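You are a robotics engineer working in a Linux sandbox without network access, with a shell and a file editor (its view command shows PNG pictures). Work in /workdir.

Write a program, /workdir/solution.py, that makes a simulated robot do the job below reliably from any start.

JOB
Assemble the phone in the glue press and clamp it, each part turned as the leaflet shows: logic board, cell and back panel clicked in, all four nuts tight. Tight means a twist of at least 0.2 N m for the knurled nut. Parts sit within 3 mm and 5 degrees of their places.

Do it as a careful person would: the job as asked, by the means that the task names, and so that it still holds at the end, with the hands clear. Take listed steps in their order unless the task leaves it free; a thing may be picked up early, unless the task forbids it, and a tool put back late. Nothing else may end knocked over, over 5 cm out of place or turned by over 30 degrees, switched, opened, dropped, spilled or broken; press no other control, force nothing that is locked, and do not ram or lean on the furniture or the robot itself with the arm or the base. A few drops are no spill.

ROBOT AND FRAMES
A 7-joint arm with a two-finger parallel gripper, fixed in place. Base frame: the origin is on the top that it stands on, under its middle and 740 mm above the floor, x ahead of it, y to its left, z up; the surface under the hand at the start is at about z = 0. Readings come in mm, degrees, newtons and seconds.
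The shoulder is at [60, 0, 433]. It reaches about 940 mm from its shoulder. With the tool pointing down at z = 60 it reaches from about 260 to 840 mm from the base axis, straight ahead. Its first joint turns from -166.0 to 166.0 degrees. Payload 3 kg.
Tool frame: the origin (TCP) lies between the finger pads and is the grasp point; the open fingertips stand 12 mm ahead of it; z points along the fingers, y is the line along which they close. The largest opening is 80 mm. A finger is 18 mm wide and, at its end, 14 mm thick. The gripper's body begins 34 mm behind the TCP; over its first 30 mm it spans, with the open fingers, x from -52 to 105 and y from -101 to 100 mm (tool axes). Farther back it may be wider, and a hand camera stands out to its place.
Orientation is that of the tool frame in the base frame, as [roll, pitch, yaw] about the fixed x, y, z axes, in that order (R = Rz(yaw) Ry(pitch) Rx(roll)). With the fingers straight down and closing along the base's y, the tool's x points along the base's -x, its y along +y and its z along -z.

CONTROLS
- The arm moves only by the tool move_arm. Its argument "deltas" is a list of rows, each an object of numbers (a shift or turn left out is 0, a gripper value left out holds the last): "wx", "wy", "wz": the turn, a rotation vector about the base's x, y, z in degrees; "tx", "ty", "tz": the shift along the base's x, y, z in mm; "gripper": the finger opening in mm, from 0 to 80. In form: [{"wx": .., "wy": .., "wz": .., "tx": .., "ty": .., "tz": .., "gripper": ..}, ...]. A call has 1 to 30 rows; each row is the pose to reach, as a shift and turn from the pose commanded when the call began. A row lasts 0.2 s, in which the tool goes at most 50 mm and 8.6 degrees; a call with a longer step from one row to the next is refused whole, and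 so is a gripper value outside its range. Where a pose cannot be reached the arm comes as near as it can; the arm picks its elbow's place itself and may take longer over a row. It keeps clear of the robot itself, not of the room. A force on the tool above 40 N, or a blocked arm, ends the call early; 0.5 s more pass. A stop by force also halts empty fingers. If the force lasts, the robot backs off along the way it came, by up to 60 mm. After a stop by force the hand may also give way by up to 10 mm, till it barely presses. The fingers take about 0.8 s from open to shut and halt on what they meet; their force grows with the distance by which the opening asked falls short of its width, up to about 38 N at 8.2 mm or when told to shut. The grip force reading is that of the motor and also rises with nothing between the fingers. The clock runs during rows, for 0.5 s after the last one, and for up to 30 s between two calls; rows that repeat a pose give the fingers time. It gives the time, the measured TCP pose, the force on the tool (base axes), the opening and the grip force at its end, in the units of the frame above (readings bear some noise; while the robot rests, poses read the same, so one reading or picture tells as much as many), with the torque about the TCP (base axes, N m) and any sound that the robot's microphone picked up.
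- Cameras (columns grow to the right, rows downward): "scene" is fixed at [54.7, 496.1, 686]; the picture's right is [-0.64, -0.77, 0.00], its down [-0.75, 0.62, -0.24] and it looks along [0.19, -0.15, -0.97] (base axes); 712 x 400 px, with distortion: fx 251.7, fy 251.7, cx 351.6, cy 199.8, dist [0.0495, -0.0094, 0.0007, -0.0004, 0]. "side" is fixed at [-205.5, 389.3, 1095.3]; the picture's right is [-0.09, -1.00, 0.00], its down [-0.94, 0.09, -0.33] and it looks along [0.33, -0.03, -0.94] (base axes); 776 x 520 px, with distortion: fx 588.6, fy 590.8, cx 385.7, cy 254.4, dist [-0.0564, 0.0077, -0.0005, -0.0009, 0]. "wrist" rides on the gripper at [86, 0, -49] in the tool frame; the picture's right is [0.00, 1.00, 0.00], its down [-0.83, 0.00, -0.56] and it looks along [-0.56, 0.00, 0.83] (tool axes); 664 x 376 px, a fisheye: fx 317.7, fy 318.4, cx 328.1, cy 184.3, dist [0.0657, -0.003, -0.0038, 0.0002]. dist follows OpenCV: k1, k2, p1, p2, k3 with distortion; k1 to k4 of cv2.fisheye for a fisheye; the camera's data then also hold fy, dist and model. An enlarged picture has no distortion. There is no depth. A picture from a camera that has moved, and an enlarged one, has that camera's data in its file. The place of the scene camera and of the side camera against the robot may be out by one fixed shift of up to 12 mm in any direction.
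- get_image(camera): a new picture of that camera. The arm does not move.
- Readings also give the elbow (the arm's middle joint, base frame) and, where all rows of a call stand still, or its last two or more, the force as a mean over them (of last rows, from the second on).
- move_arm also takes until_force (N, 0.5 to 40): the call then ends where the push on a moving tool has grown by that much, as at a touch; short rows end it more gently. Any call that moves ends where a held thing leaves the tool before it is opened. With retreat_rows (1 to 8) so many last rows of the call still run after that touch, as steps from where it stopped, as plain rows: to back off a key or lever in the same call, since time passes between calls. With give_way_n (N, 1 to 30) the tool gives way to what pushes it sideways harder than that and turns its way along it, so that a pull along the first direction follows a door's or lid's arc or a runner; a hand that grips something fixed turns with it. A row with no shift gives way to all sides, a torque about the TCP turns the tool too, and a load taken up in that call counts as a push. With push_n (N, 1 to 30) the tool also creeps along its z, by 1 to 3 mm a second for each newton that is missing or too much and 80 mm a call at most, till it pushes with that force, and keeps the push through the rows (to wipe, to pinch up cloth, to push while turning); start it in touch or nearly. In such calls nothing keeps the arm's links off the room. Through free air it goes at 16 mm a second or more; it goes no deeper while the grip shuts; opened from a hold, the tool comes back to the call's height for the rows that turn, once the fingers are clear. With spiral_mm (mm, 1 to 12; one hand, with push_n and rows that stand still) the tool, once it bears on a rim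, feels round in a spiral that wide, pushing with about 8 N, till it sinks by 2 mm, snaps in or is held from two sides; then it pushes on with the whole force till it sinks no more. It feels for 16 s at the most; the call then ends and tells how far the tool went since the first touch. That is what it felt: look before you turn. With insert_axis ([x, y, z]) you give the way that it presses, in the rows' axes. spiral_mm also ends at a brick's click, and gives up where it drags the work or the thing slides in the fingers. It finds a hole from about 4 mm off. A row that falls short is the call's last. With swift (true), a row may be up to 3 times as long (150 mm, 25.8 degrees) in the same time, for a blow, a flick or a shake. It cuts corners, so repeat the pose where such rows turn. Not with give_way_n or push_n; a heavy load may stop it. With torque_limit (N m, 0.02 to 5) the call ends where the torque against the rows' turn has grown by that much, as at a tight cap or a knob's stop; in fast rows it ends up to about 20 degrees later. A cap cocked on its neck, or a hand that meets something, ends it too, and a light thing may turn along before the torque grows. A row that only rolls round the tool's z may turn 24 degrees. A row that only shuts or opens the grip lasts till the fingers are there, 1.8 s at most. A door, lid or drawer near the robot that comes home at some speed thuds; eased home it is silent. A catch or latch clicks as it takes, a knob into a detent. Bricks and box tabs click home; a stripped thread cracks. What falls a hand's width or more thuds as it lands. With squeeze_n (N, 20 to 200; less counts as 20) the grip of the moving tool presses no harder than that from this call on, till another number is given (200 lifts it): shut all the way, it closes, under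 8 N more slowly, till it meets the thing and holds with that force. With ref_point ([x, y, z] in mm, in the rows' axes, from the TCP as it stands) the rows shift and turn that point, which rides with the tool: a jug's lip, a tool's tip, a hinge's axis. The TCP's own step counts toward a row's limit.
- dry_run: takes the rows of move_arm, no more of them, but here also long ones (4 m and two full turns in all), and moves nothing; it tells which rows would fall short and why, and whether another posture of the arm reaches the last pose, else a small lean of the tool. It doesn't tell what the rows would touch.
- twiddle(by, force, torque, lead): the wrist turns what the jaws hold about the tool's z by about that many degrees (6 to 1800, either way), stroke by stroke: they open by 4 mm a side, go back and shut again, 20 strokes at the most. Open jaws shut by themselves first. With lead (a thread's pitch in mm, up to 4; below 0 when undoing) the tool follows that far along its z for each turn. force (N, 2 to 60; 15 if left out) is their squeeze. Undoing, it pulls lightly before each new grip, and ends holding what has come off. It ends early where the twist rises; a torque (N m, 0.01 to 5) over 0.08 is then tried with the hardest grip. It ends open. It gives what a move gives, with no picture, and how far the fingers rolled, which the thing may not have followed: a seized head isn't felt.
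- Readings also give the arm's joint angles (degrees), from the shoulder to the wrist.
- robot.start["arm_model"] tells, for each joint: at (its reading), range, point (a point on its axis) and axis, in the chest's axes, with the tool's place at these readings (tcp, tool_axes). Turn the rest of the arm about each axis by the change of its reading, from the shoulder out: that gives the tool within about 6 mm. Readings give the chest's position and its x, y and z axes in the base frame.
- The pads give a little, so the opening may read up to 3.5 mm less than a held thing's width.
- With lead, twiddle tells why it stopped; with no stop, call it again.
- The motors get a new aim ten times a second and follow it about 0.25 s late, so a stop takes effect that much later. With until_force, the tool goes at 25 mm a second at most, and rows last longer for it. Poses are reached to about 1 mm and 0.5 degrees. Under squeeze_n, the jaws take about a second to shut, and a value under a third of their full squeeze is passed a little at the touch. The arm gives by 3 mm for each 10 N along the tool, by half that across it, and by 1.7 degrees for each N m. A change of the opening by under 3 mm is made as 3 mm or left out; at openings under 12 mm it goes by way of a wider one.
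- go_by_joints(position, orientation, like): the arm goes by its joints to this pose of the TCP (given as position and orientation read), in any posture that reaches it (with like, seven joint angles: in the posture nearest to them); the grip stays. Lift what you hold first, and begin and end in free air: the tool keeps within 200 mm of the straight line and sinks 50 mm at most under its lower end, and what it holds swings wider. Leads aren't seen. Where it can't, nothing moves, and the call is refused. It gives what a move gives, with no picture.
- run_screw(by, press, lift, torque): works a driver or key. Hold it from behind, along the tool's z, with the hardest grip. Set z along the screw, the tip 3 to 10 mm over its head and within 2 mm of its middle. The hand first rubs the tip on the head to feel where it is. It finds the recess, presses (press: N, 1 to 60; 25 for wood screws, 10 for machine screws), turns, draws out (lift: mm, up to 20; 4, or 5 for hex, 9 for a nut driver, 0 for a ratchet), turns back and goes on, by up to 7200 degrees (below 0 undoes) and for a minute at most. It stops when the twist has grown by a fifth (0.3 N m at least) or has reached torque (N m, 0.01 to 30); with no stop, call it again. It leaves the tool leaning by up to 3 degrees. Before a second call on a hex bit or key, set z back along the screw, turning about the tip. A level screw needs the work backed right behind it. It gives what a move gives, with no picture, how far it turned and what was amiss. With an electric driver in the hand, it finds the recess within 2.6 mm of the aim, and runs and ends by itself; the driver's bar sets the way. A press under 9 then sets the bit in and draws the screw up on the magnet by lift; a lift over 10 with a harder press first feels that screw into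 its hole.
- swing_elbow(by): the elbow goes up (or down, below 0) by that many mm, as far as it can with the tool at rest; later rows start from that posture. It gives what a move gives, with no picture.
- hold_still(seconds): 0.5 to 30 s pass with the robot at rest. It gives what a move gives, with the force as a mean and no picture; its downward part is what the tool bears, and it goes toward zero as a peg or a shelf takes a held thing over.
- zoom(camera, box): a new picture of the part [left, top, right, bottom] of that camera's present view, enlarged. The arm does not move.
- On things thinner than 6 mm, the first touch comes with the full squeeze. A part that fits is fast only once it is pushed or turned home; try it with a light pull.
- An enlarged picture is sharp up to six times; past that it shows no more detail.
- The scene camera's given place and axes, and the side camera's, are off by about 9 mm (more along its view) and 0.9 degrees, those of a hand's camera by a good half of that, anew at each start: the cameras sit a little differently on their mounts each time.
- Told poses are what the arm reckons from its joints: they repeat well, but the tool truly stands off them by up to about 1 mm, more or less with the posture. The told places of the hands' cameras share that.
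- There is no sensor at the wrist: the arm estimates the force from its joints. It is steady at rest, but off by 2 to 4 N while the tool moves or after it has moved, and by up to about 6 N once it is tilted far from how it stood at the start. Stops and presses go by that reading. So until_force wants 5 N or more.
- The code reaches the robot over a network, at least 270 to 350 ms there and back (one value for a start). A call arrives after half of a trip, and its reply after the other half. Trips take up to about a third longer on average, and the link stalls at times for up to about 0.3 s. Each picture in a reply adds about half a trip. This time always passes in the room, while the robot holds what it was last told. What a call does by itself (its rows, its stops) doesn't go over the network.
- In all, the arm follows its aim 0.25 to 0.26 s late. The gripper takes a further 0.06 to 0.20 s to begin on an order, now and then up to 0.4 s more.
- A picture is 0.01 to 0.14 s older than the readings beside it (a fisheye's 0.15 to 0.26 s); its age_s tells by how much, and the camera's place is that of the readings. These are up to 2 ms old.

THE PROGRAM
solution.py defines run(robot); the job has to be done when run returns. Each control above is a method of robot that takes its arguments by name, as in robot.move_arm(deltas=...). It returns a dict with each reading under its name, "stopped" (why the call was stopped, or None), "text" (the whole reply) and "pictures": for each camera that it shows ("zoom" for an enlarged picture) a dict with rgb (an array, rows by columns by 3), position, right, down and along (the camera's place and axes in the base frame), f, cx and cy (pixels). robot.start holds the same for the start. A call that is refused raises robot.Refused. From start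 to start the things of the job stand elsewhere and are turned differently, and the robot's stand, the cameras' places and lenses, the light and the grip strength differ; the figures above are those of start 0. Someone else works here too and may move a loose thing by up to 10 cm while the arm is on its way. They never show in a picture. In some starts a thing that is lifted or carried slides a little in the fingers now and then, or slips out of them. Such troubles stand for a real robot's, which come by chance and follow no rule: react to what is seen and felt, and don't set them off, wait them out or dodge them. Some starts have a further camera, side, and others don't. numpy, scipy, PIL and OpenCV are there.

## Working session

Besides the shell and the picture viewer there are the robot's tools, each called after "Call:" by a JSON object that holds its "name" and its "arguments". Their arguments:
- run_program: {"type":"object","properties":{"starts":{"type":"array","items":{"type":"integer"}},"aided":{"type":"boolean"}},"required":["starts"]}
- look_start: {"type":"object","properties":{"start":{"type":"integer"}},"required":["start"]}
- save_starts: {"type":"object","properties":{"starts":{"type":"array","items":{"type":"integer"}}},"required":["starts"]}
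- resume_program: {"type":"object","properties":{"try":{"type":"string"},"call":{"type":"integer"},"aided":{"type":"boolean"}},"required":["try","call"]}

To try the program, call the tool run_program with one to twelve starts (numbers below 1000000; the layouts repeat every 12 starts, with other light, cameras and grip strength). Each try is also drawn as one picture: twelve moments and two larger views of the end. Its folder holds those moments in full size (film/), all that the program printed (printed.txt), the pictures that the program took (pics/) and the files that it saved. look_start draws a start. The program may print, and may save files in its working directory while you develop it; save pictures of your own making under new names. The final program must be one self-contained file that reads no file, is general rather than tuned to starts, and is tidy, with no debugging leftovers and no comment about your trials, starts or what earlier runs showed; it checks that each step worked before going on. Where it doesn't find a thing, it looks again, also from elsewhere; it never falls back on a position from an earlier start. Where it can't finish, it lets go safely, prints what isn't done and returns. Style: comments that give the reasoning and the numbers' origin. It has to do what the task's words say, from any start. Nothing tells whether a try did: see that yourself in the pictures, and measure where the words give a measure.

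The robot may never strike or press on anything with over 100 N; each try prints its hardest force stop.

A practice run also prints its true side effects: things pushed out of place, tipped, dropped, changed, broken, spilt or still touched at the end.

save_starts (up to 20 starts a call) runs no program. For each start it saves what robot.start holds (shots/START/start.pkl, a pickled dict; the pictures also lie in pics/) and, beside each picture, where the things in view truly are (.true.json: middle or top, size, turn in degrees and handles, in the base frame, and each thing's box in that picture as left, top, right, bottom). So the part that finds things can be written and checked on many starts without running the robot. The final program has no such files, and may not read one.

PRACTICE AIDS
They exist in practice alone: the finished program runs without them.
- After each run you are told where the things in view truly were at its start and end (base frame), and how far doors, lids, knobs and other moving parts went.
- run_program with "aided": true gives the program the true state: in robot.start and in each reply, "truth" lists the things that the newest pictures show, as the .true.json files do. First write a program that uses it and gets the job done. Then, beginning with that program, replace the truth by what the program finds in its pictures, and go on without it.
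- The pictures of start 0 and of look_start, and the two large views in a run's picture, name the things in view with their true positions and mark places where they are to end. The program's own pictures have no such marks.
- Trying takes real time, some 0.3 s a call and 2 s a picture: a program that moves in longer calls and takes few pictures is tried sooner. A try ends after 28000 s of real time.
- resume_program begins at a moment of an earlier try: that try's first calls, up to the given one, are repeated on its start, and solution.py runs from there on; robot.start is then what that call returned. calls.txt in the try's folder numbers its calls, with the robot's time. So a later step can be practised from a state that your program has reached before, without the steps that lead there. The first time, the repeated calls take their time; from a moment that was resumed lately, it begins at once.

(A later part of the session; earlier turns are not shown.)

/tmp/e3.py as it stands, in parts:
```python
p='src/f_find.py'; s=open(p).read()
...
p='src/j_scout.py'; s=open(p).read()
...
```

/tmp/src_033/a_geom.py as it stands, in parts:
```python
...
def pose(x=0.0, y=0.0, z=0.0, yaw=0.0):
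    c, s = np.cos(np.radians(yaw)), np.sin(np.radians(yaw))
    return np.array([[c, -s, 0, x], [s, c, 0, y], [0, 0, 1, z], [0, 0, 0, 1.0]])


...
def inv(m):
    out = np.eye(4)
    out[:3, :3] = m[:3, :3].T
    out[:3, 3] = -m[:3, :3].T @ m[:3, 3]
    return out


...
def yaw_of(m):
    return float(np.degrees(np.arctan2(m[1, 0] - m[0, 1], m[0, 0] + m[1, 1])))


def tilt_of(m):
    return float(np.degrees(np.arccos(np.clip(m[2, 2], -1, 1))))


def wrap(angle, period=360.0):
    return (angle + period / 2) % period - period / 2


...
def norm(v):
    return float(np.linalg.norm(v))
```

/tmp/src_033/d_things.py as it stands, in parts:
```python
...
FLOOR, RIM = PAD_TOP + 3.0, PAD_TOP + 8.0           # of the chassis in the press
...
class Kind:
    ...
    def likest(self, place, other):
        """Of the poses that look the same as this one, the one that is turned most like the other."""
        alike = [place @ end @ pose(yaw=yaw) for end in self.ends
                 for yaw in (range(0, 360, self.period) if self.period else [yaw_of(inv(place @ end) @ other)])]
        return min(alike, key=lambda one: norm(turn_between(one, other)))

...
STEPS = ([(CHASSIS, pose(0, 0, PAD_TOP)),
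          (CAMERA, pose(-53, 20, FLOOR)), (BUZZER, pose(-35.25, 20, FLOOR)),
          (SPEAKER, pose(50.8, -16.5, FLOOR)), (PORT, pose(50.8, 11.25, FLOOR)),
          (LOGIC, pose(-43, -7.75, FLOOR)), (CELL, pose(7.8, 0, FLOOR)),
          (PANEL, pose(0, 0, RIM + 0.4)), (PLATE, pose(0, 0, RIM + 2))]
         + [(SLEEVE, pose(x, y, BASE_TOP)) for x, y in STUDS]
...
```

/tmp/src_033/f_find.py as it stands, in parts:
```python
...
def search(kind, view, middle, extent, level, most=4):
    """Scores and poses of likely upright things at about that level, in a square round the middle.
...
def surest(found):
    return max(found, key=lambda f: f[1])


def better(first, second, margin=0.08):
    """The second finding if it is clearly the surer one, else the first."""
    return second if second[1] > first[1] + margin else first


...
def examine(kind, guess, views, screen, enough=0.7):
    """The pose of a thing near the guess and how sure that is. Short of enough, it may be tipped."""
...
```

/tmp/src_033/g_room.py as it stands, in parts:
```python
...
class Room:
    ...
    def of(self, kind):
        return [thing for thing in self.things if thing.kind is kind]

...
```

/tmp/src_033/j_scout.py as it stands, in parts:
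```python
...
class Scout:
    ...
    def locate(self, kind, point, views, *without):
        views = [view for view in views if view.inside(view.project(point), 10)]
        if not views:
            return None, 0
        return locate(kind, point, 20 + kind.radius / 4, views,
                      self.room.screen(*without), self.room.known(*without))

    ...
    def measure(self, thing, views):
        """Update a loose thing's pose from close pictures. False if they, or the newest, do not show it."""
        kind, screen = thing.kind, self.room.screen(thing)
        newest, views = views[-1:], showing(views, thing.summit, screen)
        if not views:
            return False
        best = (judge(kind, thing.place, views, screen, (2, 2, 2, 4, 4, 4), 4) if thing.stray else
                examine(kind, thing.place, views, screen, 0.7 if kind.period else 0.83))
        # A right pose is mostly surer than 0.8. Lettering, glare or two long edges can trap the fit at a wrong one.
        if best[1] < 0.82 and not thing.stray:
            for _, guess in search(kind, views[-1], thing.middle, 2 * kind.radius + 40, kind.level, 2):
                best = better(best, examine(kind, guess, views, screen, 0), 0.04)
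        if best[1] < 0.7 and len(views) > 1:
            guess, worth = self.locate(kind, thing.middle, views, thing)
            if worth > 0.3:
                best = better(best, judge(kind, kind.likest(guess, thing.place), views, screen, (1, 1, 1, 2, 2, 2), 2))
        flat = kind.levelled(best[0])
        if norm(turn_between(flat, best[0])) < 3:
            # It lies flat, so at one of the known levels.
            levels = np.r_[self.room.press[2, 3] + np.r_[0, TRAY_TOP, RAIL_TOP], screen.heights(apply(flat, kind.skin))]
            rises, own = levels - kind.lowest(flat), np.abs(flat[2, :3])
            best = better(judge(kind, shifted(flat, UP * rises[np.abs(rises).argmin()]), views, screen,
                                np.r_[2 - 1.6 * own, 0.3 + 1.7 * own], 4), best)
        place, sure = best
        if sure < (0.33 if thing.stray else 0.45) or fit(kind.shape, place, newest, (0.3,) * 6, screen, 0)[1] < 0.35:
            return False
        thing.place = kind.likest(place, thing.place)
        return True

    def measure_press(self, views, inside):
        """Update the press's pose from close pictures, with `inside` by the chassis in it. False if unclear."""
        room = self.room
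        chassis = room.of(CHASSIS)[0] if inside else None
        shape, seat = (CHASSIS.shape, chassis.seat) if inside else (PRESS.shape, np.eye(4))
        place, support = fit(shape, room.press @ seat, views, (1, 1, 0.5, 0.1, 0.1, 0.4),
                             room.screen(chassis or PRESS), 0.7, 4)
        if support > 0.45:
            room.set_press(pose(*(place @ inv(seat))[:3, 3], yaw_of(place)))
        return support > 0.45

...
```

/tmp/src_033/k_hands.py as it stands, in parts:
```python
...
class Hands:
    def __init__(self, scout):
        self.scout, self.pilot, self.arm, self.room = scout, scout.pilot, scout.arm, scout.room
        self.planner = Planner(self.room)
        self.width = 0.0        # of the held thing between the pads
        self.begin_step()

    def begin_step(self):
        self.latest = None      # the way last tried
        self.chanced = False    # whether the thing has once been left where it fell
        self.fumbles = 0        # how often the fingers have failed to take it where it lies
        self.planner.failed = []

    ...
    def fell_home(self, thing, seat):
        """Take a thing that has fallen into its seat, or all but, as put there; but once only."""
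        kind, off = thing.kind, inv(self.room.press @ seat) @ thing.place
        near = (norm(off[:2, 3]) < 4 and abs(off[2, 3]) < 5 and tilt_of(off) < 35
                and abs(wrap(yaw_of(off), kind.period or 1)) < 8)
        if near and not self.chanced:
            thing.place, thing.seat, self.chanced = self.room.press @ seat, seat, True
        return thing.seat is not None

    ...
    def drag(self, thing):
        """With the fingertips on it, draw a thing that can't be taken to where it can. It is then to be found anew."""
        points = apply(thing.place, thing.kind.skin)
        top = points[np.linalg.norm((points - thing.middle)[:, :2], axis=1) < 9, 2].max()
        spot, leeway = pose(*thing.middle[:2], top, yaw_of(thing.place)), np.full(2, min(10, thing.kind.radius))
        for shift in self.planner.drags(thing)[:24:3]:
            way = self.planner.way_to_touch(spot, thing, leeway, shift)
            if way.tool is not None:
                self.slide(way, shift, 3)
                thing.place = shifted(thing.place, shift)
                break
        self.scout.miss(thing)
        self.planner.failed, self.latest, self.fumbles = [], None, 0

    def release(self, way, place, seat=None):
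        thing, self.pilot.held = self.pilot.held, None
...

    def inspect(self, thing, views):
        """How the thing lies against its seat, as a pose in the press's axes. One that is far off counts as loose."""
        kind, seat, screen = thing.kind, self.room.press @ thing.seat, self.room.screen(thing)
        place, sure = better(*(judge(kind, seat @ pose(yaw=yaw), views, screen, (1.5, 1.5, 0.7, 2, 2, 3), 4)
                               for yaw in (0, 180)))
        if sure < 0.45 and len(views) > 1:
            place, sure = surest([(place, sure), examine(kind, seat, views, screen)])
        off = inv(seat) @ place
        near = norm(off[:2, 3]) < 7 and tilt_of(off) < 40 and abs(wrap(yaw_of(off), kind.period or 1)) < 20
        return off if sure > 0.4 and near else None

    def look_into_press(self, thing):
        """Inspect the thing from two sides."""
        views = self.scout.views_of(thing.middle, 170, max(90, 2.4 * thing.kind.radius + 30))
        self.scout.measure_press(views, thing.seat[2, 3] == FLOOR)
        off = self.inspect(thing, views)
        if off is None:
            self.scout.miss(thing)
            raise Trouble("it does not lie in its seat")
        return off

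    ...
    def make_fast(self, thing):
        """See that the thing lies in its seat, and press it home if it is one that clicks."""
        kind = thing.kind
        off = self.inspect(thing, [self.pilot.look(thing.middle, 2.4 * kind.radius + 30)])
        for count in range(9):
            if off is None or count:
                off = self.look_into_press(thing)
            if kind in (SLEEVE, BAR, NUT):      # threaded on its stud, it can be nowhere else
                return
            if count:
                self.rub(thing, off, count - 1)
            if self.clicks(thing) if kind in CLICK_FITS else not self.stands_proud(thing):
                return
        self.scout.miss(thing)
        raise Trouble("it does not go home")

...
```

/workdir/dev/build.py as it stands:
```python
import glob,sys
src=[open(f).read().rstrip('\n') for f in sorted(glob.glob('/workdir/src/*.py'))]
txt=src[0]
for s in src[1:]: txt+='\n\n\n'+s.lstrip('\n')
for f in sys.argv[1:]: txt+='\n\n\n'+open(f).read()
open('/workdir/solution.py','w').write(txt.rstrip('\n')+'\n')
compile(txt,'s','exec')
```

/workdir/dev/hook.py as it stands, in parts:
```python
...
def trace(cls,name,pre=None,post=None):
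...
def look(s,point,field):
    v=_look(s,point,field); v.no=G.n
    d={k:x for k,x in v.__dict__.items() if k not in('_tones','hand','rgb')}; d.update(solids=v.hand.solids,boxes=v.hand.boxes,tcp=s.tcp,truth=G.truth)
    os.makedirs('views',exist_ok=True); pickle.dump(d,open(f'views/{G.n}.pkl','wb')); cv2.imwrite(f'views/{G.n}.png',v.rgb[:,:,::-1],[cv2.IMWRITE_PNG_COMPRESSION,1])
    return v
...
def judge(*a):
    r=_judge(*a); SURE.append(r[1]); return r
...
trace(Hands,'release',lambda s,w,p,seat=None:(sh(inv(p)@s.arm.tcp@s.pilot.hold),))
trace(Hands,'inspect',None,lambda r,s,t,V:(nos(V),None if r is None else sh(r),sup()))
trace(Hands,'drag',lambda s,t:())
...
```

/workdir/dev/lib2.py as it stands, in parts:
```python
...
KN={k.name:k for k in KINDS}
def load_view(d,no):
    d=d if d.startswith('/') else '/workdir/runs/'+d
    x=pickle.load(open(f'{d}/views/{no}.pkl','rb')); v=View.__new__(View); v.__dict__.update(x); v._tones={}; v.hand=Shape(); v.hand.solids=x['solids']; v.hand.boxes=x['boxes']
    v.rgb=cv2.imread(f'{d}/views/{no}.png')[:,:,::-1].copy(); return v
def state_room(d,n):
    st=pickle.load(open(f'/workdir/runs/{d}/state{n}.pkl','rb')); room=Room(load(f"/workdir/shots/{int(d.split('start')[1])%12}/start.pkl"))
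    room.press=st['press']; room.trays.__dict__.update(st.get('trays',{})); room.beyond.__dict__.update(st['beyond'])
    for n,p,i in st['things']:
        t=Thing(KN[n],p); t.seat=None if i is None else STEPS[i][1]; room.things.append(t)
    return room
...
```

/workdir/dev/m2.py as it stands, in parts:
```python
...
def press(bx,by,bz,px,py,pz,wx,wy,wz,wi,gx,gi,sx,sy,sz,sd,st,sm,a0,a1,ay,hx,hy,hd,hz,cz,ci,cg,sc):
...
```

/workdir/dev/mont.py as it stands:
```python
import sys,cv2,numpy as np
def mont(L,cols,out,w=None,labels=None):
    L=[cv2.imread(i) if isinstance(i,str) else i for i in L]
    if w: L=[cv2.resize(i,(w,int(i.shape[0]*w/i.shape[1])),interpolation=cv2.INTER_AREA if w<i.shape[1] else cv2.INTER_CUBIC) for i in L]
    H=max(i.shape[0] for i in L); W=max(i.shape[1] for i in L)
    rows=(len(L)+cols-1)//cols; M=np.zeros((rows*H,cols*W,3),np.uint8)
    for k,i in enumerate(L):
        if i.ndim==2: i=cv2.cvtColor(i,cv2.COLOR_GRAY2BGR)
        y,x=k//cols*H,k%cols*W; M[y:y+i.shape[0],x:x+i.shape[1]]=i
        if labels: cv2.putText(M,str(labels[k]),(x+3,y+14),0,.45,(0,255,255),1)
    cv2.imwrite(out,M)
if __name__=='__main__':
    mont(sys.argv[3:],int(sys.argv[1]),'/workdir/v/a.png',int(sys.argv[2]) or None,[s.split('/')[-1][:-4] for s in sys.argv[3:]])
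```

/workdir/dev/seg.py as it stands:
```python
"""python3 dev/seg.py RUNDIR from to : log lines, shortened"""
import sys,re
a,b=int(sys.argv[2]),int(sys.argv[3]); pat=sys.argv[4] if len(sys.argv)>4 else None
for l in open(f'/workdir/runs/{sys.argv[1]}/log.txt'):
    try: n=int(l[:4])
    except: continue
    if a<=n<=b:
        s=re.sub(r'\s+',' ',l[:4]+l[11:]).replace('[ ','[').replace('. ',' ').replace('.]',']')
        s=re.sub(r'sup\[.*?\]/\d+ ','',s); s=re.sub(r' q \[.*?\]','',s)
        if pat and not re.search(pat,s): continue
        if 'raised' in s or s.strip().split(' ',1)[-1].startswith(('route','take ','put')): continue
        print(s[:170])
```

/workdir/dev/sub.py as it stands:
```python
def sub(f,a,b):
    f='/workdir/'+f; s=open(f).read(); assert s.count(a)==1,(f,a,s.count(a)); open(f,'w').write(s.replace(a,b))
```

```bash
cd /workdir && cat > dev/t34.py <<'E'
import glob,re,sys,collections
S=collections.defaultdict(list)
for d in sorted(glob.glob(f'/workdir/runs/{sys.argv[1]}*')):
    cur=[]
    for l in open(d+'/log.txt'):
        m=re.search(r'inspect -> \[([\d, ]+)\] (None|\[.*?\]).*sure (\S+)',l)
        if m: cur.append((len(m[1].split(',')),m[2]=='None',float(m[3])))
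        m=re.search(r'== done (.*) in its',l)
        if m:
            if cur: S[m[1]].append(cur[0][2] if not cur[0][1] else -cur[0][2])
            cur=[]
for k,v in S.items(): print(k,sorted(v))
E
python3 dev/t34.py 033; sed -n 1,186p src/d_things.py
```

```text
chassis [0.84, 0.85, 0.94, 0.94, 0.95, 0.95, 0.95, 0.95, 0.96, 0.96, 0.96, 0.99]
camera [-0.44, -0.22, 0.76, 0.83, 0.83, 0.85, 0.85, 0.86, 0.87, 0.92, 0.96, 0.97]
buzzer [0.71, 0.71, 0.73, 0.75, 0.75, 0.77, 0.78, 0.8, 0.82, 0.84, 0.85, 0.86]
speaker [0.8, 0.83, 0.86, 0.87, 0.87, 0.87, 0.89, 0.91, 0.92, 0.94, 0.96]
port board [0.63, 0.75, 0.76, 0.79, 0.8, 0.8, 0.81, 0.84, 0.85, 0.85, 0.89]
logic board [0.68, 0.71, 0.71, 0.76, 0.77, 0.87, 0.88, 0.89, 0.91, 0.91, 0.92]
cell [0.86, 0.88, 0.91, 0.91, 0.92, 0.94, 0.95, 0.95, 0.95, 0.96, 0.98]
back panel [0.48, 0.79, 0.89, 0.91, 0.93, 0.94, 0.94, 0.95, 0.95, 0.96, 0.99]
pressure plate [0.82, 0.84, 0.9, 0.9, 0.91, 0.92, 0.94, 0.95, 0.95, 0.96, 1.0]
sleeve [0.65, 0.66, 0.66, 0.68, 0.74, 0.77, 0.81, 0.81, 0.81, 0.83, 0.83, 0.84, 0.84, 0.84, 0.84, 0.85, 0.85, 0.85, 0.86, 0.86, 0.86, 0.87, 0.87, 0.87, 0.88, 0.88, 0.88, 0.88, 0.89, 0.89, 0.89, 0.9, 0.9, 0.91, 0.91, 0.91, 0.91, 0.91, 0.92, 0.93, 0.93, 0.93, 0.94, 0.94]
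bar [0.81, 0.88, 0.91, 0.93, 0.93, 0.94, 0.94, 0.95, 0.95, 0.95, 0.95, 0.95, 0.96, 0.96, 0.97, 0.97, 0.97, 0.97, 0.97, 0.97, 0.98, 0.98]
nut [0.76, 0.77, 0.78, 0.78, 0.8, 0.81, 0.82, 0.83, 0.83, 0.85, 0.85, 0.85, 0.85, 0.85, 0.85, 0.86, 0.86, 0.86, 0.87, 0.87, 0.87, 0.87, 0.87, 0.87, 0.87, 0.87, 0.87, 0.88, 0.88, 0.88, 0.89, 0.89, 0.9, 0.9, 0.9, 0.9, 0.9, 0.9, 0.9, 0.91, 0.92, 0.92, 0.92, 0.92]
# ----------------------------------------------------------------------------
# The things. Their sizes are measured from close pictures. Each has its origin in
# the middle of its underside, and its axes are those of the press once it is built
# in: x along the phone, away from the arrow.
# ----------------------------------------------------------------------------

CORNERS = [(-1, 1), (1, -1), (-1, -1), (1, 1)]      # crosswise, the order in which one tightens a clamp
STUDS = [(38 * i, 47 * j) for i, j in CORNERS]
BASE_TOP, PAD_TOP, GUIDE_TOP, STUD_TOP = 12.0, 15.0, 30.4, 58.6
FLOOR, RIM = PAD_TOP + 3.0, PAD_TOP + 8.0           # of the chassis in the press
TRAY_TOP, RAIL_TOP = 8.0, 16.0                      # the parts are laid out on rails and blocks, on two trays


def block(sx, sy, height, r=0.0):
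    return Shape().prism(rect(sx, sy, r=r), 0, height)


def press_shape():
    s = Shape().prism(rect(189.4, 129.4), 0, BASE_TOP, "top").prism(rect(124, 58), BASE_TOP, PAD_TOP, "top")
    s.line([(-72.5, -12.4), (-72.5, 12.4), (-89.8, 0)], BASE_TOP)
    bevel = GUIDE_TOP - 1.6                         # the guides lead in by 1.5 mm
    for i in (1, -1):
        s.prism(rect(3.7, 69.2, i * 65.8), BASE_TOP, GUIDE_TOP, "top")
        s.prism(rect(5.2, 69.2, i * 65), BASE_TOP, bevel, "")
        s.line([(i * 62.4, -29.4), (i * 62.4, 29.4)], bevel, False)
    for i, j in CORNERS:
        s.prism(rect(12.1, 3.7, i * 56.35, j * 32.75), BASE_TOP, GUIDE_TOP, "")
        s.line(np.array([(62.4, 34.6), (50.3, 34.6), (50.3, 30.9), (62.4, 30.9)]) * (i, j), GUIDE_TOP, False)
        s.prism(rect(12.1, 5.2, i * 56.35, j * 32), BASE_TOP, bevel, "")
        s.line([(i * 62.4, j * 29.4), (i * 50.3, j * 29.4)], bevel, False)
        s.line(circle(7.6, 86 * i, 56 * j, 12), BASE_TOP + 1.5)
    for x, y in STUDS:
        s.prism(circle(6, x, y, 12), BASE_TOP, 35.7, "").prism(circle(6, x, y, 12), 35.7, STUD_TOP - 1, "side foot")
        s.line(circle(4, x, y, 12), STUD_TOP)
    return s


def chassis_shape():
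    s = Shape().prism(rect(124, 58, r=4), 0, 3, "foot").line(rect(124, 58, r=4), 8).line(rect(120, 54), 8)
    for i in (1, -1):
        s.prism(rect(2, 54, i * 61), 3, 8, "").prism(rect(120, 2, 0, i * 28), 3, 8, "")
    for rib in (rect(1.5, 54, -25.25), rect(1.5, 54, 40.85), rect(34, 1.5, -43, 12.25),
                rect(18.4, 1.5, 50.8, -5.25), rect(1.5, 14, -45.3, 20)):
        s.prism(rib, 3, 5.3, "top")
    return s.line(rect(56.5, 12.2, 8), 3)


def board_shape(sx, sy, hole, chips):
    s = block(sx, sy, 2.2)
    for outline, top in chips:
        s.prism(outline, 2.2, top)
    for i, j in CORNERS:
        s.line(circle(3.5, hole[0] * i, hole[1] * j, 12), 2.2)
    return s


def ring_shape(wide, flat, bore, z0, z1):
    """A ring with chamfered rims, by the diameters of its wall, its flat ends and its bore. The bore starts at 0."""
    chamfer = min(1, (wide - flat) / 2)
    s = Shape().prism(circle(wide), z0 + chamfer, z1 - chamfer, "top side foot chamfered")
    s.line(circle(flat), z1).line(circle(bore), z1)
    return s.line(circle(flat), z0, facing=-1).line(circle(bore), 0, facing=-1)


class Kind:
    """What is known of a kind of thing.

    paint: patches (outline, colour) of its top, the most telling one first.
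    under: the colour of its other faces.
    period: the turn after which it looks the same again; 0 for a round thing.
    bites: how far below its top the fingertips may take it, the best first. A board is taken under its chips.
    ups: the directions in it that may point up once it is built in.
    chips: where else it can be taken, each as the fingers' yaw, x, y and the width between them.
    """

    def __init__(self, name, shape, paint, under, period, bites=(), count=1, ups=(UP,), chips=()):
        self.name, self.shape, self.paint, self.under = name, shape, paint, under
        self.period, self.bites, self.count, self.ups, self.chips = period, bites, count, np.array(ups), chips
        corners = np.array(shape.edges)[:, :6].reshape(-1, 3)
        self.size = np.r_[2 * corners[:, :2].max(0), corners[:, 2].max()]
        self.radius = np.hypot(*corners[:, :2].T).max()
        self.top = self.size[2]
        self.middle = UP * self.top / 2
        self.level = RAIL_TOP if period else TRAY_TOP / 2       # as laid out; round things stand on or beside a tray
        self.ends = [twist(self.middle, (90 - 90 * up[2], 0, 0)) @ twist(-self.middle) for up in ups]
        outline = rect(*self.size[:2]) if period else circle(self.size[0], n=12)
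        self.solid = shape if chips else Shape().prism(outline, 0, self.top)        # what the fingers keep clear of
        self.skin = skin(self.size * (-0.5, -0.5, 0), self.size * (0.5, 0.5, 1), 5)

    def turned(self, place, turn):
        """The pose after a turn, given in base axes, about the thing's middle."""
        middle = apply(place, self.middle)
        return twist(middle, turn) @ twist(-middle) @ place

    def likest(self, place, other):
        """Of the poses that look the same as this one, the one that is turned most like the other."""
        alike = [place @ end @ pose(yaw=yaw) for end in self.ends
                 for yaw in (range(0, 360, self.period) if self.period else [yaw_of(inv(place @ end) @ other)])]
        return min(alike, key=lambda one: norm(turn_between(one, other)))

    def levelled(self, place):
        """The nearest pose that has a face of its box down."""
        up = place[2, :3]
        face = np.eye(3)[np.abs(up).argmax()] * np.sign(up)
        if not self.period and abs(up[2]) < 0.5 ** 0.5:
            face = unit(up * (1, 1, 0))
        axis = np.cross(place[:3, :3] @ face, UP)
        return self.turned(place, unit(axis) * np.degrees(np.arcsin(norm(axis))))

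    def lowest(self, place):
        if self.period:
            return apply(place, self.skin)[:, 2].min()
        return place[2, 3] + min(0, self.top * place[2, 2]) - self.radius * norm(place[2, :2])


# Colours as the wrist camera shows them in plain light. Grey stands for any shade of it.
GREY, SILVER, BLUE, GREEN, TEAL = (128, 128, 128), (170, 170, 170), (55, 85, 135), (60, 105, 75), (58, 150, 143)
RED, ORANGE, YELLOW, BEIGE = (170, 62, 56), (215, 135, 70), (160, 130, 60), (170, 163, 137)

PRESS = Kind("press", press_shape(),
             [(rect(110, 44), BLUE), (rect(5, 8, -77), YELLOW), (rect(12, 90, 81), GREY)], GREY, 360)
PRESS.top = PAD_TOP - 1         # it is known by its base and pad, not by its studs
CHASSIS = Kind("chassis", chassis_shape(),
               [(rect(50, 8, 8), ORANGE), (rect(50, 12, 8, 17), GREY), (rect(50, 12, 8, -17), GREY)], GREY, 360, (5, 3))
CHASSIS.solid = CHASSIS.shape   # the fingers may reach into it
CAMERA = Kind("camera", block(12.75, 12.75, 3.55).prism(circle(10), 3.55, 4.8).line(circle(5.5), 4.8),
              [(rect(1.5, 1.5, 4.9 * i, 4.9 * j), YELLOW) for i, j in CORNERS] + [(rect(6, 6), GREY)],
              YELLOW, 90, (3.5, 2.5))
BUZZER = Kind("buzzer", block(17.2, 12.7, 4.4).line(rect(10.1, 8.2), 4.5),
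              [(rect(15, 11), SILVER)], SILVER, 180, (2.8, 1.8))
SPEAKER = Kind("speaker", block(17.1, 19.8, 4.5).line(rect(10.4, 14.4, r=5.15), 4.5),
               [(rect(1.5, 17, 7 * i), RED) for i in (1, -1)] + [(rect(6, 8), GREY)], RED, 180, (3, 2))
PORT = Kind("port board",
            board_shape(17.1, 30.2, (6.1, 12.4), [(rect(8, 10, -3, 7), 4.2), (rect(7.1, 8, 4.95, -10), 4)]),
            [(rect(5, 14, 5, 3), BLUE), (rect(5, 10, -4.5, -5), BLUE), (rect(5, 7, -3, 7), GREY),
             (rect(4, 5, 5, -10), GREY)], BLUE, 360, (4.1, 3.6), chips=[(90, -3, 7, 8), (0, 0.5, -1, 26)])
LOGIC = Kind("logic board",
             board_shape(32.8, 37.1, (13.9, 16), [(rect(16, 24, -6, -4), 4.2), (rect(8.6, 20, 9.6, 6), 4.4)]),
             [(rect(12, 6, -4, 14), GREEN), (rect(8, 8, 7, -11), GREEN), (rect(12, 20, -6, -4), GREY),
              (rect(5, 16, 9.6, 6), ORANGE)], GREEN, 360, (4.2, 3.7), chips=[(90, -0.05, 2, 27.9), (0, -6, -4, 24)])
CELL = Kind("cell", block(63.4, 52.8, 4.5).line([(-25.4, -26.4), (-25.4, 26.4)], 4.5, False),
            [(rect(3, 46, -28.5), YELLOW), (rect(50, 46, 3), GREY)], GREY, 360, (2.8, 1.8))
PANEL = Kind("back panel", block(124, 58, 1.5, 4).line(circle(13, -53.3, 20), 1.5).line(circle(9.5, -53.3, 20), 1.5),
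             [(rect(86, 50), TEAL), (rect(5, 5, 53.3, -20), TEAL), (rect(5, 5, -53.3, 20), GREY)],
             TEAL, 360, (3.5, 2, 0.9))
PLATE = Kind("pressure plate", Shape().prism(rect(123, 57, r=4), 0, 3, "foot").prism(rect(123, 57, r=4), 3, 10),
             [(rect(112, 48), BEIGE)], GREY, 180, (7, 4))
SLEEVE = Kind("sleeve", ring_shape(15, 14, 7.2, 0, 23), [(rect(9, 9), GREY)], GREY, 0, (10, 6), 4, (UP, -UP))
BAR = Kind("bar", block(20, 118, 10, 3).line(circle(7.2, 0, 47), 10).line(circle(7.2, 0, -47), 10)
           .line(circle(7.2, 0, 47), 0, facing=-1).line(circle(7.2, 0, -47), 0, facing=-1),
           [(rect(14, 80), RED)], RED, 180, (6.5, 4), 2, (UP, -UP))
NUT = Kind("nut", ring_shape(25.6, 23, 6.5, 4, 13).prism(circle(14), 0.5, 4, "side foot chamfered")
           .line(circle(13), 0, facing=-1),
           [(rect(4, 12, 7 * i), YELLOW) for i in (1, -1)], YELLOW, 0, (4.2, 3), 4)
# The most telling looks first: a plain grey thing is easily seen in a detail of another.
KINDS = [PANEL, CHASSIS, PLATE, CELL, BAR, LOGIC, PORT, SPEAKER, CAMERA, NUT, SLEEVE, BUZZER]


def tray(outline, slots, pegs=()):
    """A tray's shape, and its slots: the kinds that are laid out on it, each with its x and y."""
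    s = Shape().prism(outline, 0, TRAY_TOP, "top")
    for kind, x, y in slots:
        blocks = ([rect(14, 8, 0, 28 * j) for j in (1, -1)] if kind is BAR else
                  [rect(8, 43, 40 * i) for i in (1, -1)] if kind.size[0] > 100 else [rect(*0.7 * kind.size[:2])])
        for outline in blocks:
            s.prism(outline + (x, y), TRAY_TOP, RAIL_TOP, "top")
    for x, y in pegs:
        s.prism(rect(5, 5, x, y), TRAY_TOP, 12.6, "top")
    return s, slots


TRAYS = [tray(rect(309, 229, -80, -70), [(CHASSIS, 0, 0), (PANEL, -160, 0), (CELL, -185, -135), (LOGIC, -110, -145),
                                         (CAMERA, -40, -150), (BUZZER, 20, -150), (SPEAKER, -40, -95), (PORT, 20, -90)]),
         tray(rect(299.5, 230.5, 70, -74), [(PLATE, 0, 0), (BAR, -40, -123), (BAR, 30, -123)],
              [(x, 5.6 - 53.3 * k) for x in (135, 190) for k in range(4)])]

# The leaflet's steps: each kind with its seat in the press. A nut slides on till its thread takes, 6.9 mm down.
STEPS = ([(CHASSIS, pose(0, 0, PAD_TOP)),
          (CAMERA, pose(-53, 20, FLOOR)), (BUZZER, pose(-35.25, 20, FLOOR)),
          (SPEAKER, pose(50.8, -16.5, FLOOR)), (PORT, pose(50.8, 11.25, FLOOR)),
          (LOGIC, pose(-43, -7.75, FLOOR)), (CELL, pose(7.8, 0, FLOOR)),
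          (PANEL, pose(0, 0, RIM + 0.4)), (PLATE, pose(0, 0, RIM + 2))]
         + [(SLEEVE, pose(x, y, BASE_TOP)) for x, y in STUDS]
         + [(BAR, pose(x, 0, BASE_TOP + SLEEVE.top)) for x in (-38, 38)]
         + [(NUT, pose(x, y, STUD_TOP - 6.9)) for x, y in STUDS])
LOOSE_FITS, CLICK_FITS = (CAMERA, BUZZER, SPEAKER, PORT), (LOGIC, CELL, PANEL)
```

```bash
cd /workdir && ls dev runs | tr '\n' ' '; echo; cat dev/x.py 2>/dev/null | head -60; cat runs/031*/printed.txt | head -60
```

```text
dev: build.py cal.pkl drop.py dsum.py hook.py lib.py lib2.py m1.py m2.py m3.py m4.py m5.py m6.py m7.py meas.py mont.py names.py ortho.py p1.py p2.py p3.py press.pkl resume.txt s1.py seg.py sub.py sum.py t1.py t10.py t11.py t12.py t13.py t14.py t15.py t16.py t17.py t18.py t19.py t2.py t20.py t21.py t22.py t23.py t24.py t25.py t26.py t27.py t28.py t29.py t3.py t31.py t32.py t33.py t34.py t4.py t5.py t6.py t7.py t8.py t9.py tq.py x.py x1.py x2.py x3.py x4.py x5.py x6.py xlib.py  runs: 002_start1 003_start9 004_start1 005_start13 006_start13 007_start13 007_start25 008_start8 009_start11 010_start11 011_start11 012_start11 013_start11 014_start11 015_start11 016_start0 016_start7 016_start8 017_start0 017_start1 017_start10 017_start11 017_start2 017_start3 017_start4 017_start5 017_start6 017_start7 017_start8 017_start9 018_start10 018_start7 019_start10 020_start10 020_start11 022_start0 022_start5 022_start6 022_start8 023_start5 024_start8 025_start11 025_start3 025_start4 025_start5 025_start7 025_start8 025_start9 026_start1 026_start13 026_start2 026_start22 026_start4 026_start8 027_start8 028_start36 028_start37 028_start38 028_start39 028_start40 028_start41 028_start42 028_start43 028_start44 028_start45 028_start46 028_start47 029_start44 030_start48 030_start49 030_start50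 030_start51 030_start52 030_start53 030_start54 030_start55 030_start56 030_start57 030_start58 030_start59 031_start36 032_start36 033_start60 033_start61 033_start62 033_start63 033_start64 033_start65 033_start66 033_start67 033_start68 033_start69 033_start70 033_start71 
def workx(j):
    G.job=j; h,a=j.hands,j.arm; a.grip(0)
    for x,y,yaw,sx,sy,step in [(10,0,0,-20,0,3),(20,10,0,35,0,3),(0,0,90,0,-40,3),(44.8,-16.5,90,0,-3,.5),(44.8,-16.5,90,3,0,.5)]:
        tool=j.room.press@hand((x,y,(25 if x>40 else 20)+TIP),yaw)
        way=Way(0,tool,a.joints,UP*45,0); L('TRY',x,y,sx,sy)
        try: h.slide(way,j.room.press[:3,:3]@(sx,sy,0),step)
        except Exception as e: L(repr(e))
        L(sh(inv(j.room.press)@a.tcp))
    j.to_do=[]
Job.work=workx
```

```bash
cd /workdir && sed -n 1,200p runs/031_start36/log.txt | cut -c1-220 | head -40; grep -n -A22 "^def workx" runs/031_start36/solution.py; python3 dev/seg.py 033_start63 160 180
```

```text
 180    345 TRY 44.80 -16.50 90 1 {} 0.00 0.00
 181    347 . move_arm  along as the tool got  [215.  356.4  35.9] [0.6 1.2 2.5] gap 0.00
 182    349 ! move_arm stopped in row 3: the force on the tool passed its limit at 40 N (the readings are from after the stop); the commanded pose is now the measured one  [214.6 356.2  35.4] [ 0.8 -0.9  0.3] gap 0.00
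 186    355 TRY 44.80 -16.50 90 0.40 {} 0.00 0.00
 187    359 . move_arm  along as the tool got  [215.1 357.3  34.9] [-0.2  0.3  0.7] gap 0.00
 188    361 . move_arm  along as the tool got  [214.2 357.1  35. ] [-0.1  0.4  1. ] gap 0.00
 189    363 . move_arm  along as the tool got  [214.3 357.2  35. ] [0.1 0.5 0.9] gap 0.00
 193    369 TRY 40 -16.50 90 1 {} 0.00 0.20
 194    371 . move_arm  along as the tool got  [214.7 361.4  34.9] [ 0.2  0.2 -0.2] gap 0.00
 195    373 . move_arm  along as the tool got  [214.8 361.5  35. ] [-0.2  0.  -0.4] gap 0.00
 199    379 TRY 36 -16.50 90 1 {} 0.00 0.10
 200    382 . move_arm  along as the tool got  [215.1 364.7  35.1] [1.6 0.4 1.2] gap 0.00
 201    383 . move_arm  along as the tool got  [214.4 365.4  34.9] [1.4 0.3 0.1] gap 0.00
 202    385 . move_arm  along as the tool got  [215.4 364.4  35.1] [0.9 1.  0.6] gap 0.00
 203    387 . move_arm  along as the tool got  [215.1 364.8  35. ] [0.1 1.1 0.2] gap 0.00
 207    393 TRY 44.80 -21 90 1 {} 0.00 0.00
 208    396 . move_arm  along as the tool got  [210.4 356.1  35.6] [1.3 0.6 1.3] gap 0.00
 209    397 . move_arm  along as the tool got  [210.4 356.   35.6] [1.2 1.1 1.4] gap 0.00
 213    403 TRY 44.80 -12 90 1 {} 0.00 0.00
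 214    406 . move_arm  along as the tool got  [219.3 356.9  35.1] [-1.2  0.7  1.7] gap 0.00
 215    407 ! move_arm stopped in row 4: the force on the tool passed its limit at 40 N (the readings are from after the stop); the commanded pose is now the measured one  [219.4 357.1  35. ] [0.9 0.3 0.4] gap 0.00
 219    414 TRY 44.80 -16.50 90 1 {'gap': 8} 8.10 0.00
 220    416 . move_arm  along as the tool got  [215.  356.3  35.5] [-1.2  0.8  2.4] gap 8.10
 221    418 . move_arm  along as the tool got  [214.7 356.6  35.5] [-1.5  1.5  1.1] gap 8.10
 225    424 TRY 44.80 -16.50 90 1 {'push': 1} 0.00 32.30
 226    426 pushed [215.3 355.9  34.8] [-0.8, -2.7, 6.2]
 231    434 TRY 44.80 -16.50 90 1 {'sq': 20} 0.00 0.10
 232    436 . move_arm  along as the tool got  [215.4 356.5  34.9] [ 0.3 -0.3  2.2] gap 0.00
 233    438 . move_arm  along as the tool got  [215.  356.1  34.9] [ 0.1 -0.1  0.5] gap 0.00
 237    444 TRY 44.80 -16.50 90 1 {} 0.00 0.00
 238    446 . move_arm  along as the tool got  [215.3 355.8  35. ] [-0.2  2.   2.6] gap 0.00
 239    448 . move_arm  along as the tool got  [215.3 356.1  35. ] [0.5 1.6 0.9] gap 0.00
 243    454 TRY -35 18 90 1 {} 0.00 0.00
 244    457 . move_arm  along as the tool got  [249.4 436.1  35.3] [ 1.2 -0.3  4.2] gap 0.00
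 245    459 . move_arm  along as the tool got  [249.5 436.3  35.3] [ 1.1 -0.4  3.6] gap 0.00
2492:def workx(j):
2493-    G.job=j; h,a=j.hands,j.arm; a.grip(0)
2494-    for x,y,yaw,step,kw in [(44.8,-16.5,90,1,{}),(44.8,-16.5,90,.4,{}),(40,-16.5,90,1,{}),(36,-16.5,90,1,{}),(44.8,-21,90,1,{}),(44.8,-12,90,1,{}),(44.8,-16.5,90,1,{'gap':8}),(44.8,-16.5,90,1,{'push':1}),(44.8,-16.5,90,1,{'sq':20}),(44.8,-16.5,90,1,{}),(-35,18,90,1,{})]:
2495-        tool=j.room.press@hand((x,y,25+TIP),yaw)
2496-        a.move(shifted(a.aim,UP*(80-a.aim[2,3]))); a.move(shifted(tool,UP*40))
2497-        if 'sq' in kw: a.move(a.aim,gap=20,squeeze_n=20)
2498-        a.grip(kw.get('gap',0)); a.move(shifted(tool,2*UP),step=8)
2499-        L('TRY',x,y,yaw,step,kw,a.gap,a.reply['grasp_force'])
2500-        if 'push' in kw: a.move(a.aim,rest=6,push_n=5); L('pushed',a.tcp[:3,3],a.reply['ft_force'])
2501-        else: a.feel(shifted(tool,-6*UP),step)
2502-    a.move(shifted(a.aim,UP*50)); j.to_do=[]
2503-Job.work=workx
 166 settle -> False [0.32 0.27 0.74] [0.27 -0.11 -0.06] 
 166 release [-0.48 0.01 12.92 -0.11 0.27 -0.06] 
 169 inspect -> [169] [0.42 2.36 2.44 1.41 -1.37 0.71] sure 0.80 
 169 way_to_touch -> cost 1.5 lean 0 drop 0.0 [44.8 -16.5 37 180 0 90 ] 
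 173 ! move_arm stopped in row 22: the force on the tool passed its limit at 40 N (the readings are from after the stop); the commanded pose is now the measured one [404.
 174  move_arm along as the tool got [403.3 98.9 34.8] [-1 -0.1 2.4] gap 0.00 
 175  move_arm along as the tool got [403.3 98.9 34.8] [-0.8 0.2 2.7] gap 0.00 
 175 touch -> 22.08 
 176 stands_proud -> False 
 176 == done speaker in its place real 541 cpu 67 
 176 way_to_take -> cost 5.3 lean 0 drop 0.0 w 17.10 [0 -0 12 180 0 90] 
 180 measure -> True [180] [549.66 349.77 16.57 0.04 0.03 -146.68] sure 0.87 
```

```bash
cd /workdir && cat > /tmp/e.py <<'E'
exec(open('dev/sub.py').read())
sub('src/j_scout.py','''        if best[1] < 0.7 and len(views) > 1:
            guess, worth = self.locate(kind, thing.middle, views, thing)
            if worth > 0.3:
                best = better(best, judge(kind, kind.likest(guess, thing.place), views, screen, (1, 1, 1, 2, 2, 2), 2))
        flat''','''        best = self.rethink(thing, best, views)
        flat''')
sub('src/j_scout.py','''    def measure_press(self, views, inside):''','''    def rethink(self, thing, best, views):
        """The finding; or, if it is doubtful, a clearly surer one from a search round it at every attitude."""
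        if best[1] < 0.7 and len(views) > 1:
            guess, worth = self.locate(thing.kind, thing.middle, views, thing)
            if worth > 0.3:
                guess = thing.kind.likest(guess, thing.place)
                return better(best, judge(thing.kind, guess, views, self.room.screen(thing), (1, 1, 1, 2, 2, 2), 2))
        return best

    def measure_press(self, views, inside):''')
sub('src/k_hands.py','''    def inspect(self, thing, views):
        """How the thing lies against its seat, as a pose in the press's axes. One that is far off counts as loose."""
        kind, seat, screen = thing.kind, self.room.press @ thing.seat, self.room.screen(thing)
        place, sure = better(*(judge(kind, seat @ pose(yaw=yaw), views, screen, (1.5, 1.5, 0.7, 2, 2, 3), 4)
                               for yaw in (0, 180)))
        if sure < 0.45 and len(views) > 1:
            place, sure = surest([(place, sure), examine(kind, seat, views, screen)])
        off = inv(seat) @ place
        near = norm(off[:2, 3]) < 7 and tilt_of(off) < 40 and abs(wrap(yaw_of(off), kind.period or 1)) < 20
        return off if sure > 0.4 and near else None
''','''    def inspect(self, thing, views, least):
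        """How the thing lies against its seat, as a pose in the press's axes. None if that is less sure or far off."""
        kind, seat, screen = thing.kind, self.room.press @ thing.seat, self.room.screen(thing)
        best = better(*(judge(kind, seat @ pose(yaw=yaw), views, screen, (1.5, 1.5, 0.7, 2, 2, 3), 4)
                        for yaw in (0, 180)))
        if best[1] < 0.45 and len(views) > 1:
            best = surest([best, examine(kind, seat, views, screen)])
        place, sure = self.scout.rethink(thing, best, views)
        off = inv(seat) @ place
        near = norm(off[:2, 3]) < 7 and tilt_of(off) < 40 and abs(wrap(yaw_of(off), kind.period or 1)) < 20
        return off if sure > least and near else None
''')
sub('src/k_hands.py','''        off = self.inspect(thing, views)
''','''        off = self.inspect(thing, views, 0.4)
''')
sub('src/k_hands.py','''        off = self.inspect(thing, [self.pilot.look(thing.middle, 2.4 * kind.radius + 30)])
''','''        # From one picture only a clear fit counts: two long edges alone make a wrong one half sure.
        off = self.inspect(thing, [self.pilot.look(thing.middle, 2.4 * kind.radius + 30)], 0.6)
''')
sub('src/k_hands.py','''        self.planner.failed, self.latest, self.fumbles = [], None, 0

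    def release''','''        self.begin_step()

    def release''')
sub('src/k_hands.py','''"""Take a thing that has fallen into its seat, or all but, as put there; but once only."""''','''"""Take a thing that has fallen into its seat, or all but, as put there; but not twice running."""''')
sub('dev/hook.py',"trace(Hands,'inspect',None,lambda r,s,t,V:","trace(Hands,'inspect',None,lambda r,s,t,V,*a:")
E
python3 /tmp/e.py && python3 dev/build.py dev/hook.py && cat src/g_room.py | sed -n 60,200p; grep -n "^ *165\|^ *18[4-9]" runs/033_start70/calls.txt | cut -c1-120
```

```text
                eased = rates * free[..., None]
                step = eased @ np.linalg.solve(rates.transpose(0, 2, 1) @ eased + 4e-4 * np.eye(6), miss[..., None])
                step = np.degrees(step[..., 0])
                free = ease * ~((now <= low) & (step < 0) | (now >= high) & (step > 0))
            joints[busy] = np.clip(now + step / np.maximum(1, np.abs(step).max(1, keepdims=True) / 25), low, high)
        return joints, ~np.isin(np.arange(len(goals)), busy)

    def strain(self, joints):
        """A cost for postures near a joint's end, with the elbow swung aside or with the wrist turned over."""
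        room = np.minimum(joints - self.low, self.high - joints)
        ends = (np.maximum(0, 1 - room / [20, 10, 20, 12, 20, 12, 30]) ** 2).sum(-1)
        return 4 * ends + np.abs(joints[..., 2]) / 30 + 3 * (np.abs(joints[..., 4]) > 100)

    def balls(self, joints):
        """Middles and radii of balls that take in the forearm and the wrist."""
        tool, points, axes = (a[0] for a in self.forward(np.array([joints])))
        middles = np.vstack([points[4] - np.outer([0, 80, 160, 240], axes[4]), points[4] + np.outer([-60, 60], axes[5]),
                             apply(tool, [(0, 0, -240), (0, 0, -195), (0, 0, -150), (55, 0, -125)])])
        return middles, np.array([55, 60, 60, 60, 50, 50, 45, 50, 48, 35.0])


def finger_skin():
    """A finger with its pad at y = 0: 14 mm thick at the tip, 26 mm from 35 mm behind it."""
    points = skin((-9, 0, -34), (9, 20, TIP), 2.5)
    return points * np.c_[np.interp(points[:, 2], (-23, TIP), (10.5 / 9, 1)),
                          np.interp(points[:, 2], (-23, TIP), (26.4 / 20, 14.3 / 20)), np.ones(len(points))]


FINGER = finger_skin()
# The palm, the housing behind it, a lump on its back, and the camera on its bracket, as touches on the table show them.
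BODY = [skin((-32, -101, -34), (32, 101, -34), 5), skin((-32, -101, -100), (32, 101, -34), 12),
        skin((-52, -40, -100), (-32, 40, -45), 6),
        np.vstack([skin((32, -18, -80), (96, 18, -47), 6), skin((96, -18, -85), (107, 18, -56), 6)])]


def stand_shape():
    """The robot's own mount: a plate on a foot, the arm's column with the 10 to 20 mm it keeps clear, and a post."""
    s = Shape().prism(rect(335, 347, -20.5, 46.5), 0, 100, "")
    s.prism(circle(165, 60, 0, 12), 100, 520, "").prism(circle(185, 60, 0, 12), 100, 240, "")
    s.prism(rect(150, 190, -15), 100, 240, "")
    return s.prism(circle(100, -150, 175, 8), 100, 1200, "")


SHEET = twist((0, 0, 2.6), (-28.8, 0, 0))       # the leaflet, 420 x 306 mm, leans back so on its easel
LEAFLET = Shape().add(Shape().prism(rect(420, 2, 0, 1), 0, 306), SHEET)
WALL = Shape().prism(rect(4000, 1000, 0, 940), 0, 2000)         # the table ends some 460 mm behind the press


def easel_shape(spare):
    """The leaflet's board and the strut behind it."""
    strut = Shape().prism(np.array([(0, 0), (180, 0), (180, 270), (148, 270)]), -170, 170)
    board = Shape().prism(rect(420 + 2 * spare, 8 + 2 * spare, 0, 4), -spare, 306 + spare)
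    return Shape().add(board, SHEET, False).add(strut, twist(turn=np.full(3, 120 / 3 ** 0.5)), False)


class Thing:
    def __init__(self, kind, place, stray=False):
        self.kind, self.place = kind, place
        self.stray = stray      # whether it is no longer as it was laid out
        self.seat = None        # its place in the press, once it is built in
        self.turned = 0.0       # degrees, of a nut on its stud

    @property
    def middle(self):
        return apply(self.place, self.kind.middle)

    @property
    def summit(self):
        """The point over its middle that is as high as it reaches, whichever way up it lies."""
        return self.middle + UP * (self.middle[2] - self.kind.lowest(self.place))


class Room:
    def __init__(self, start):
        self.chain = Chain(start)
        self.stand = stand_shape()
        self.beyond = Shape()       # the leaflet and the wall behind it, once found
        self.trays = Shape()
        self.press = None
        self.things = []

    def of(self, kind):
        return [thing for thing in self.things if thing.kind is kind]

    def set_leaflet(self, place, spare):
        self.beyond = Shape().add(easel_shape(spare), place, False).add(WALL, self.press, False)

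    def set_press(self, place):
        self.press = place
        for thing in self.things:
            if thing.seat is not None:
                thing.place = place @ thing.seat

    def walls(self):
        return Shape().add(self.stand, edges=False).add(self.beyond, edges=False)

    def screen(self, *without):
        """All that stands on the table."""
        s = self.walls().add(self.trays, edges=False)
        if self.press is not None and PRESS not in without:
            s.add(PRESS.shape, self.press, False)
        for thing in self.things:
            if thing not in without:
                s.add(thing.kind.solid, thing.place, False)
        return s

    def known(self, *without):
        """The edges that are known to be on the table."""
        s = Shape().add(PRESS.shape, self.press).add(self.trays)
        for thing in self.things:
            if thing not in without:
                s.add(thing.kind.shape, thing.place)
        return s

    def obstacles(self, without=None, floor=TRAY_TOP):
        """The same with the table. That counts as high as the trays, or as the leaflet till it is found."""
        return self.screen(without).prism(rect(4000, 4000), -100, floor - 0.5 if self.beyond.solids else 300, "")

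    @staticmethod
    def finger_slack(obstacles, tool, gap, most):
        fingers = [tool @ twist((0, jaw_middle(gap) + side * gap / 2, 0), (0, 0, 90 - 90 * side)) for side in (1, -1)]
        return min(obstacles.distance(apply(finger, FINGER), most).min() for finger in fingers)

    def slacks(self, obstacles, tool, gap, joints, load=None, most=15.0):
        """The room round each part of the hand, a load (points in the tool frame) and the forearm, up to `most`.

        The farther from the fingertips, the more is kept spare.
        """
        yield self.finger_slack(obstacles, tool, gap, most)
        for part in BODY:
            yield obstacles.distance(apply(tool, part), most + 1.5).min() - 1.5
        if load is not None:
            yield obstacles.distance(apply(tool, load), most).min()
        middles, radii = self.chain.balls(joints)
        yield (obstacles.distance(middles, most + 65) - radii).min() - 5

    def is_free(self, obstacles, tool, gap, joints, spare, load=None):
        return all(slack >= spare for slack in self.slacks(obstacles, tool, gap, joints, load, max(spare, 0) + 1))
165:165 352.4 s move_arm
184:184 386.3 s move_arm
185:185 387.4 s move_arm
186:186 388.9 s move_arm
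187:187 390.4 s move_arm
188:188 392.2 s move_arm
189:189 392.6 s zoom
```

```bash
cd /workdir && sed -i 's/begin_step/start_afresh/g' src/*.py && cat dev/lib.py | head -20 && cat > dev/t35.py <<'E'
exec(open('/workdir/dev/lib2.py').read())
import time
class P: pass
for d,st,name,pairs in [('033_start70',165,'speaker',[(191,193),(206,208)]),('033_start69',272,'back panel',[(322,324),(343,345),(385,387),(469,471)])]:
    room=state_room(d,st); p=P(); p.arm=None; p.room=room; sc=Scout(p); h=Hands(sc)
    t=room.of(KN[name])[0]; t.seat=[s for k,s in STEPS if k is t.kind][0]; t.place=room.press@t.seat
    for nos in pairs:
        V=[load_view(d,n) for n in nos]; sc.measure_press(V,t.seat[2,3]==FLOOR); t0=time.time()
        off=h.inspect(t,V,.4); print(d,nos,None if off is None else (off[:3,3].round(1),round(tilt_of(off)),round(yaw_of(off))),round(time.time()-t0,1))
E
python3 dev/build.py && python3 dev/t35.py
```

```text
import sys,pickle,glob,time,json
sys.path.insert(0,'/workdir/dev')
for _f in sorted(glob.glob('/workdir/src/*.py')): exec(compile(open(_f).read(),_f,'exec'))
from mont import mont
from scipy.optimize import least_squares
np.set_printoptions(precision=2,suppress=True,linewidth=170)
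def load(f): return pickle.load(open(sorted(glob.glob(f))[-1],'rb'))
def sh(T): return np.r_[T[:3,3],Rotation.from_matrix(T[:3,:3]).as_euler('xyz',degrees=True)]
def over(v,*ov,im=None,col=(0,255,0),step=.5):
    im=v.rgb[:,:,::-1].copy() if im is None else im
    for s,T in ov:
        uv=v.project(apply(T,s.seen(apply(inv(T),v.eye),step)[0])); uv=np.rint(uv[v.inside(uv)]).astype(int); im[uv[:,1],uv[:,0]]=col
    return im
TN={'chassis':'phone chassis','camera':'rear camera','buzzer':'buzzer motor','speaker':'ringer speaker','port board':'port board','logic board':'logic board','cell':'pouch cell','back panel':'back panel','pressure plate':'pressure plate','bar':'clamp bar','sleeve':'stop sleeve','nut':'knurled nut'}
def truth(layout,kind):
    out={}
    for f in glob.glob(f'/workdir/shots/{layout%12}/pics/*.true.json'):
        for t in json.load(open(f))['things']:
            if t['name']==TN[kind.name]: out[tuple(t['centre'])]=pose(*t['centre'][:2],t['foot_top_z'][0],t['yaw'])
    return [out[k] for k in sorted(out)]
033_start70 (191, 193) (array([-3.3,  0.5,  3.6]), 1, 4) 6.1
033_start70 (206, 208) (array([-3.3,  0.6,  3.6]), 1, 4) 5.4
033_start69 (322, 324) None 6.6
033_start69 (343, 345) None 6.6
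033_start69 (385, 387) None 5.7
033_start69 (469, 471) None 6.8
```

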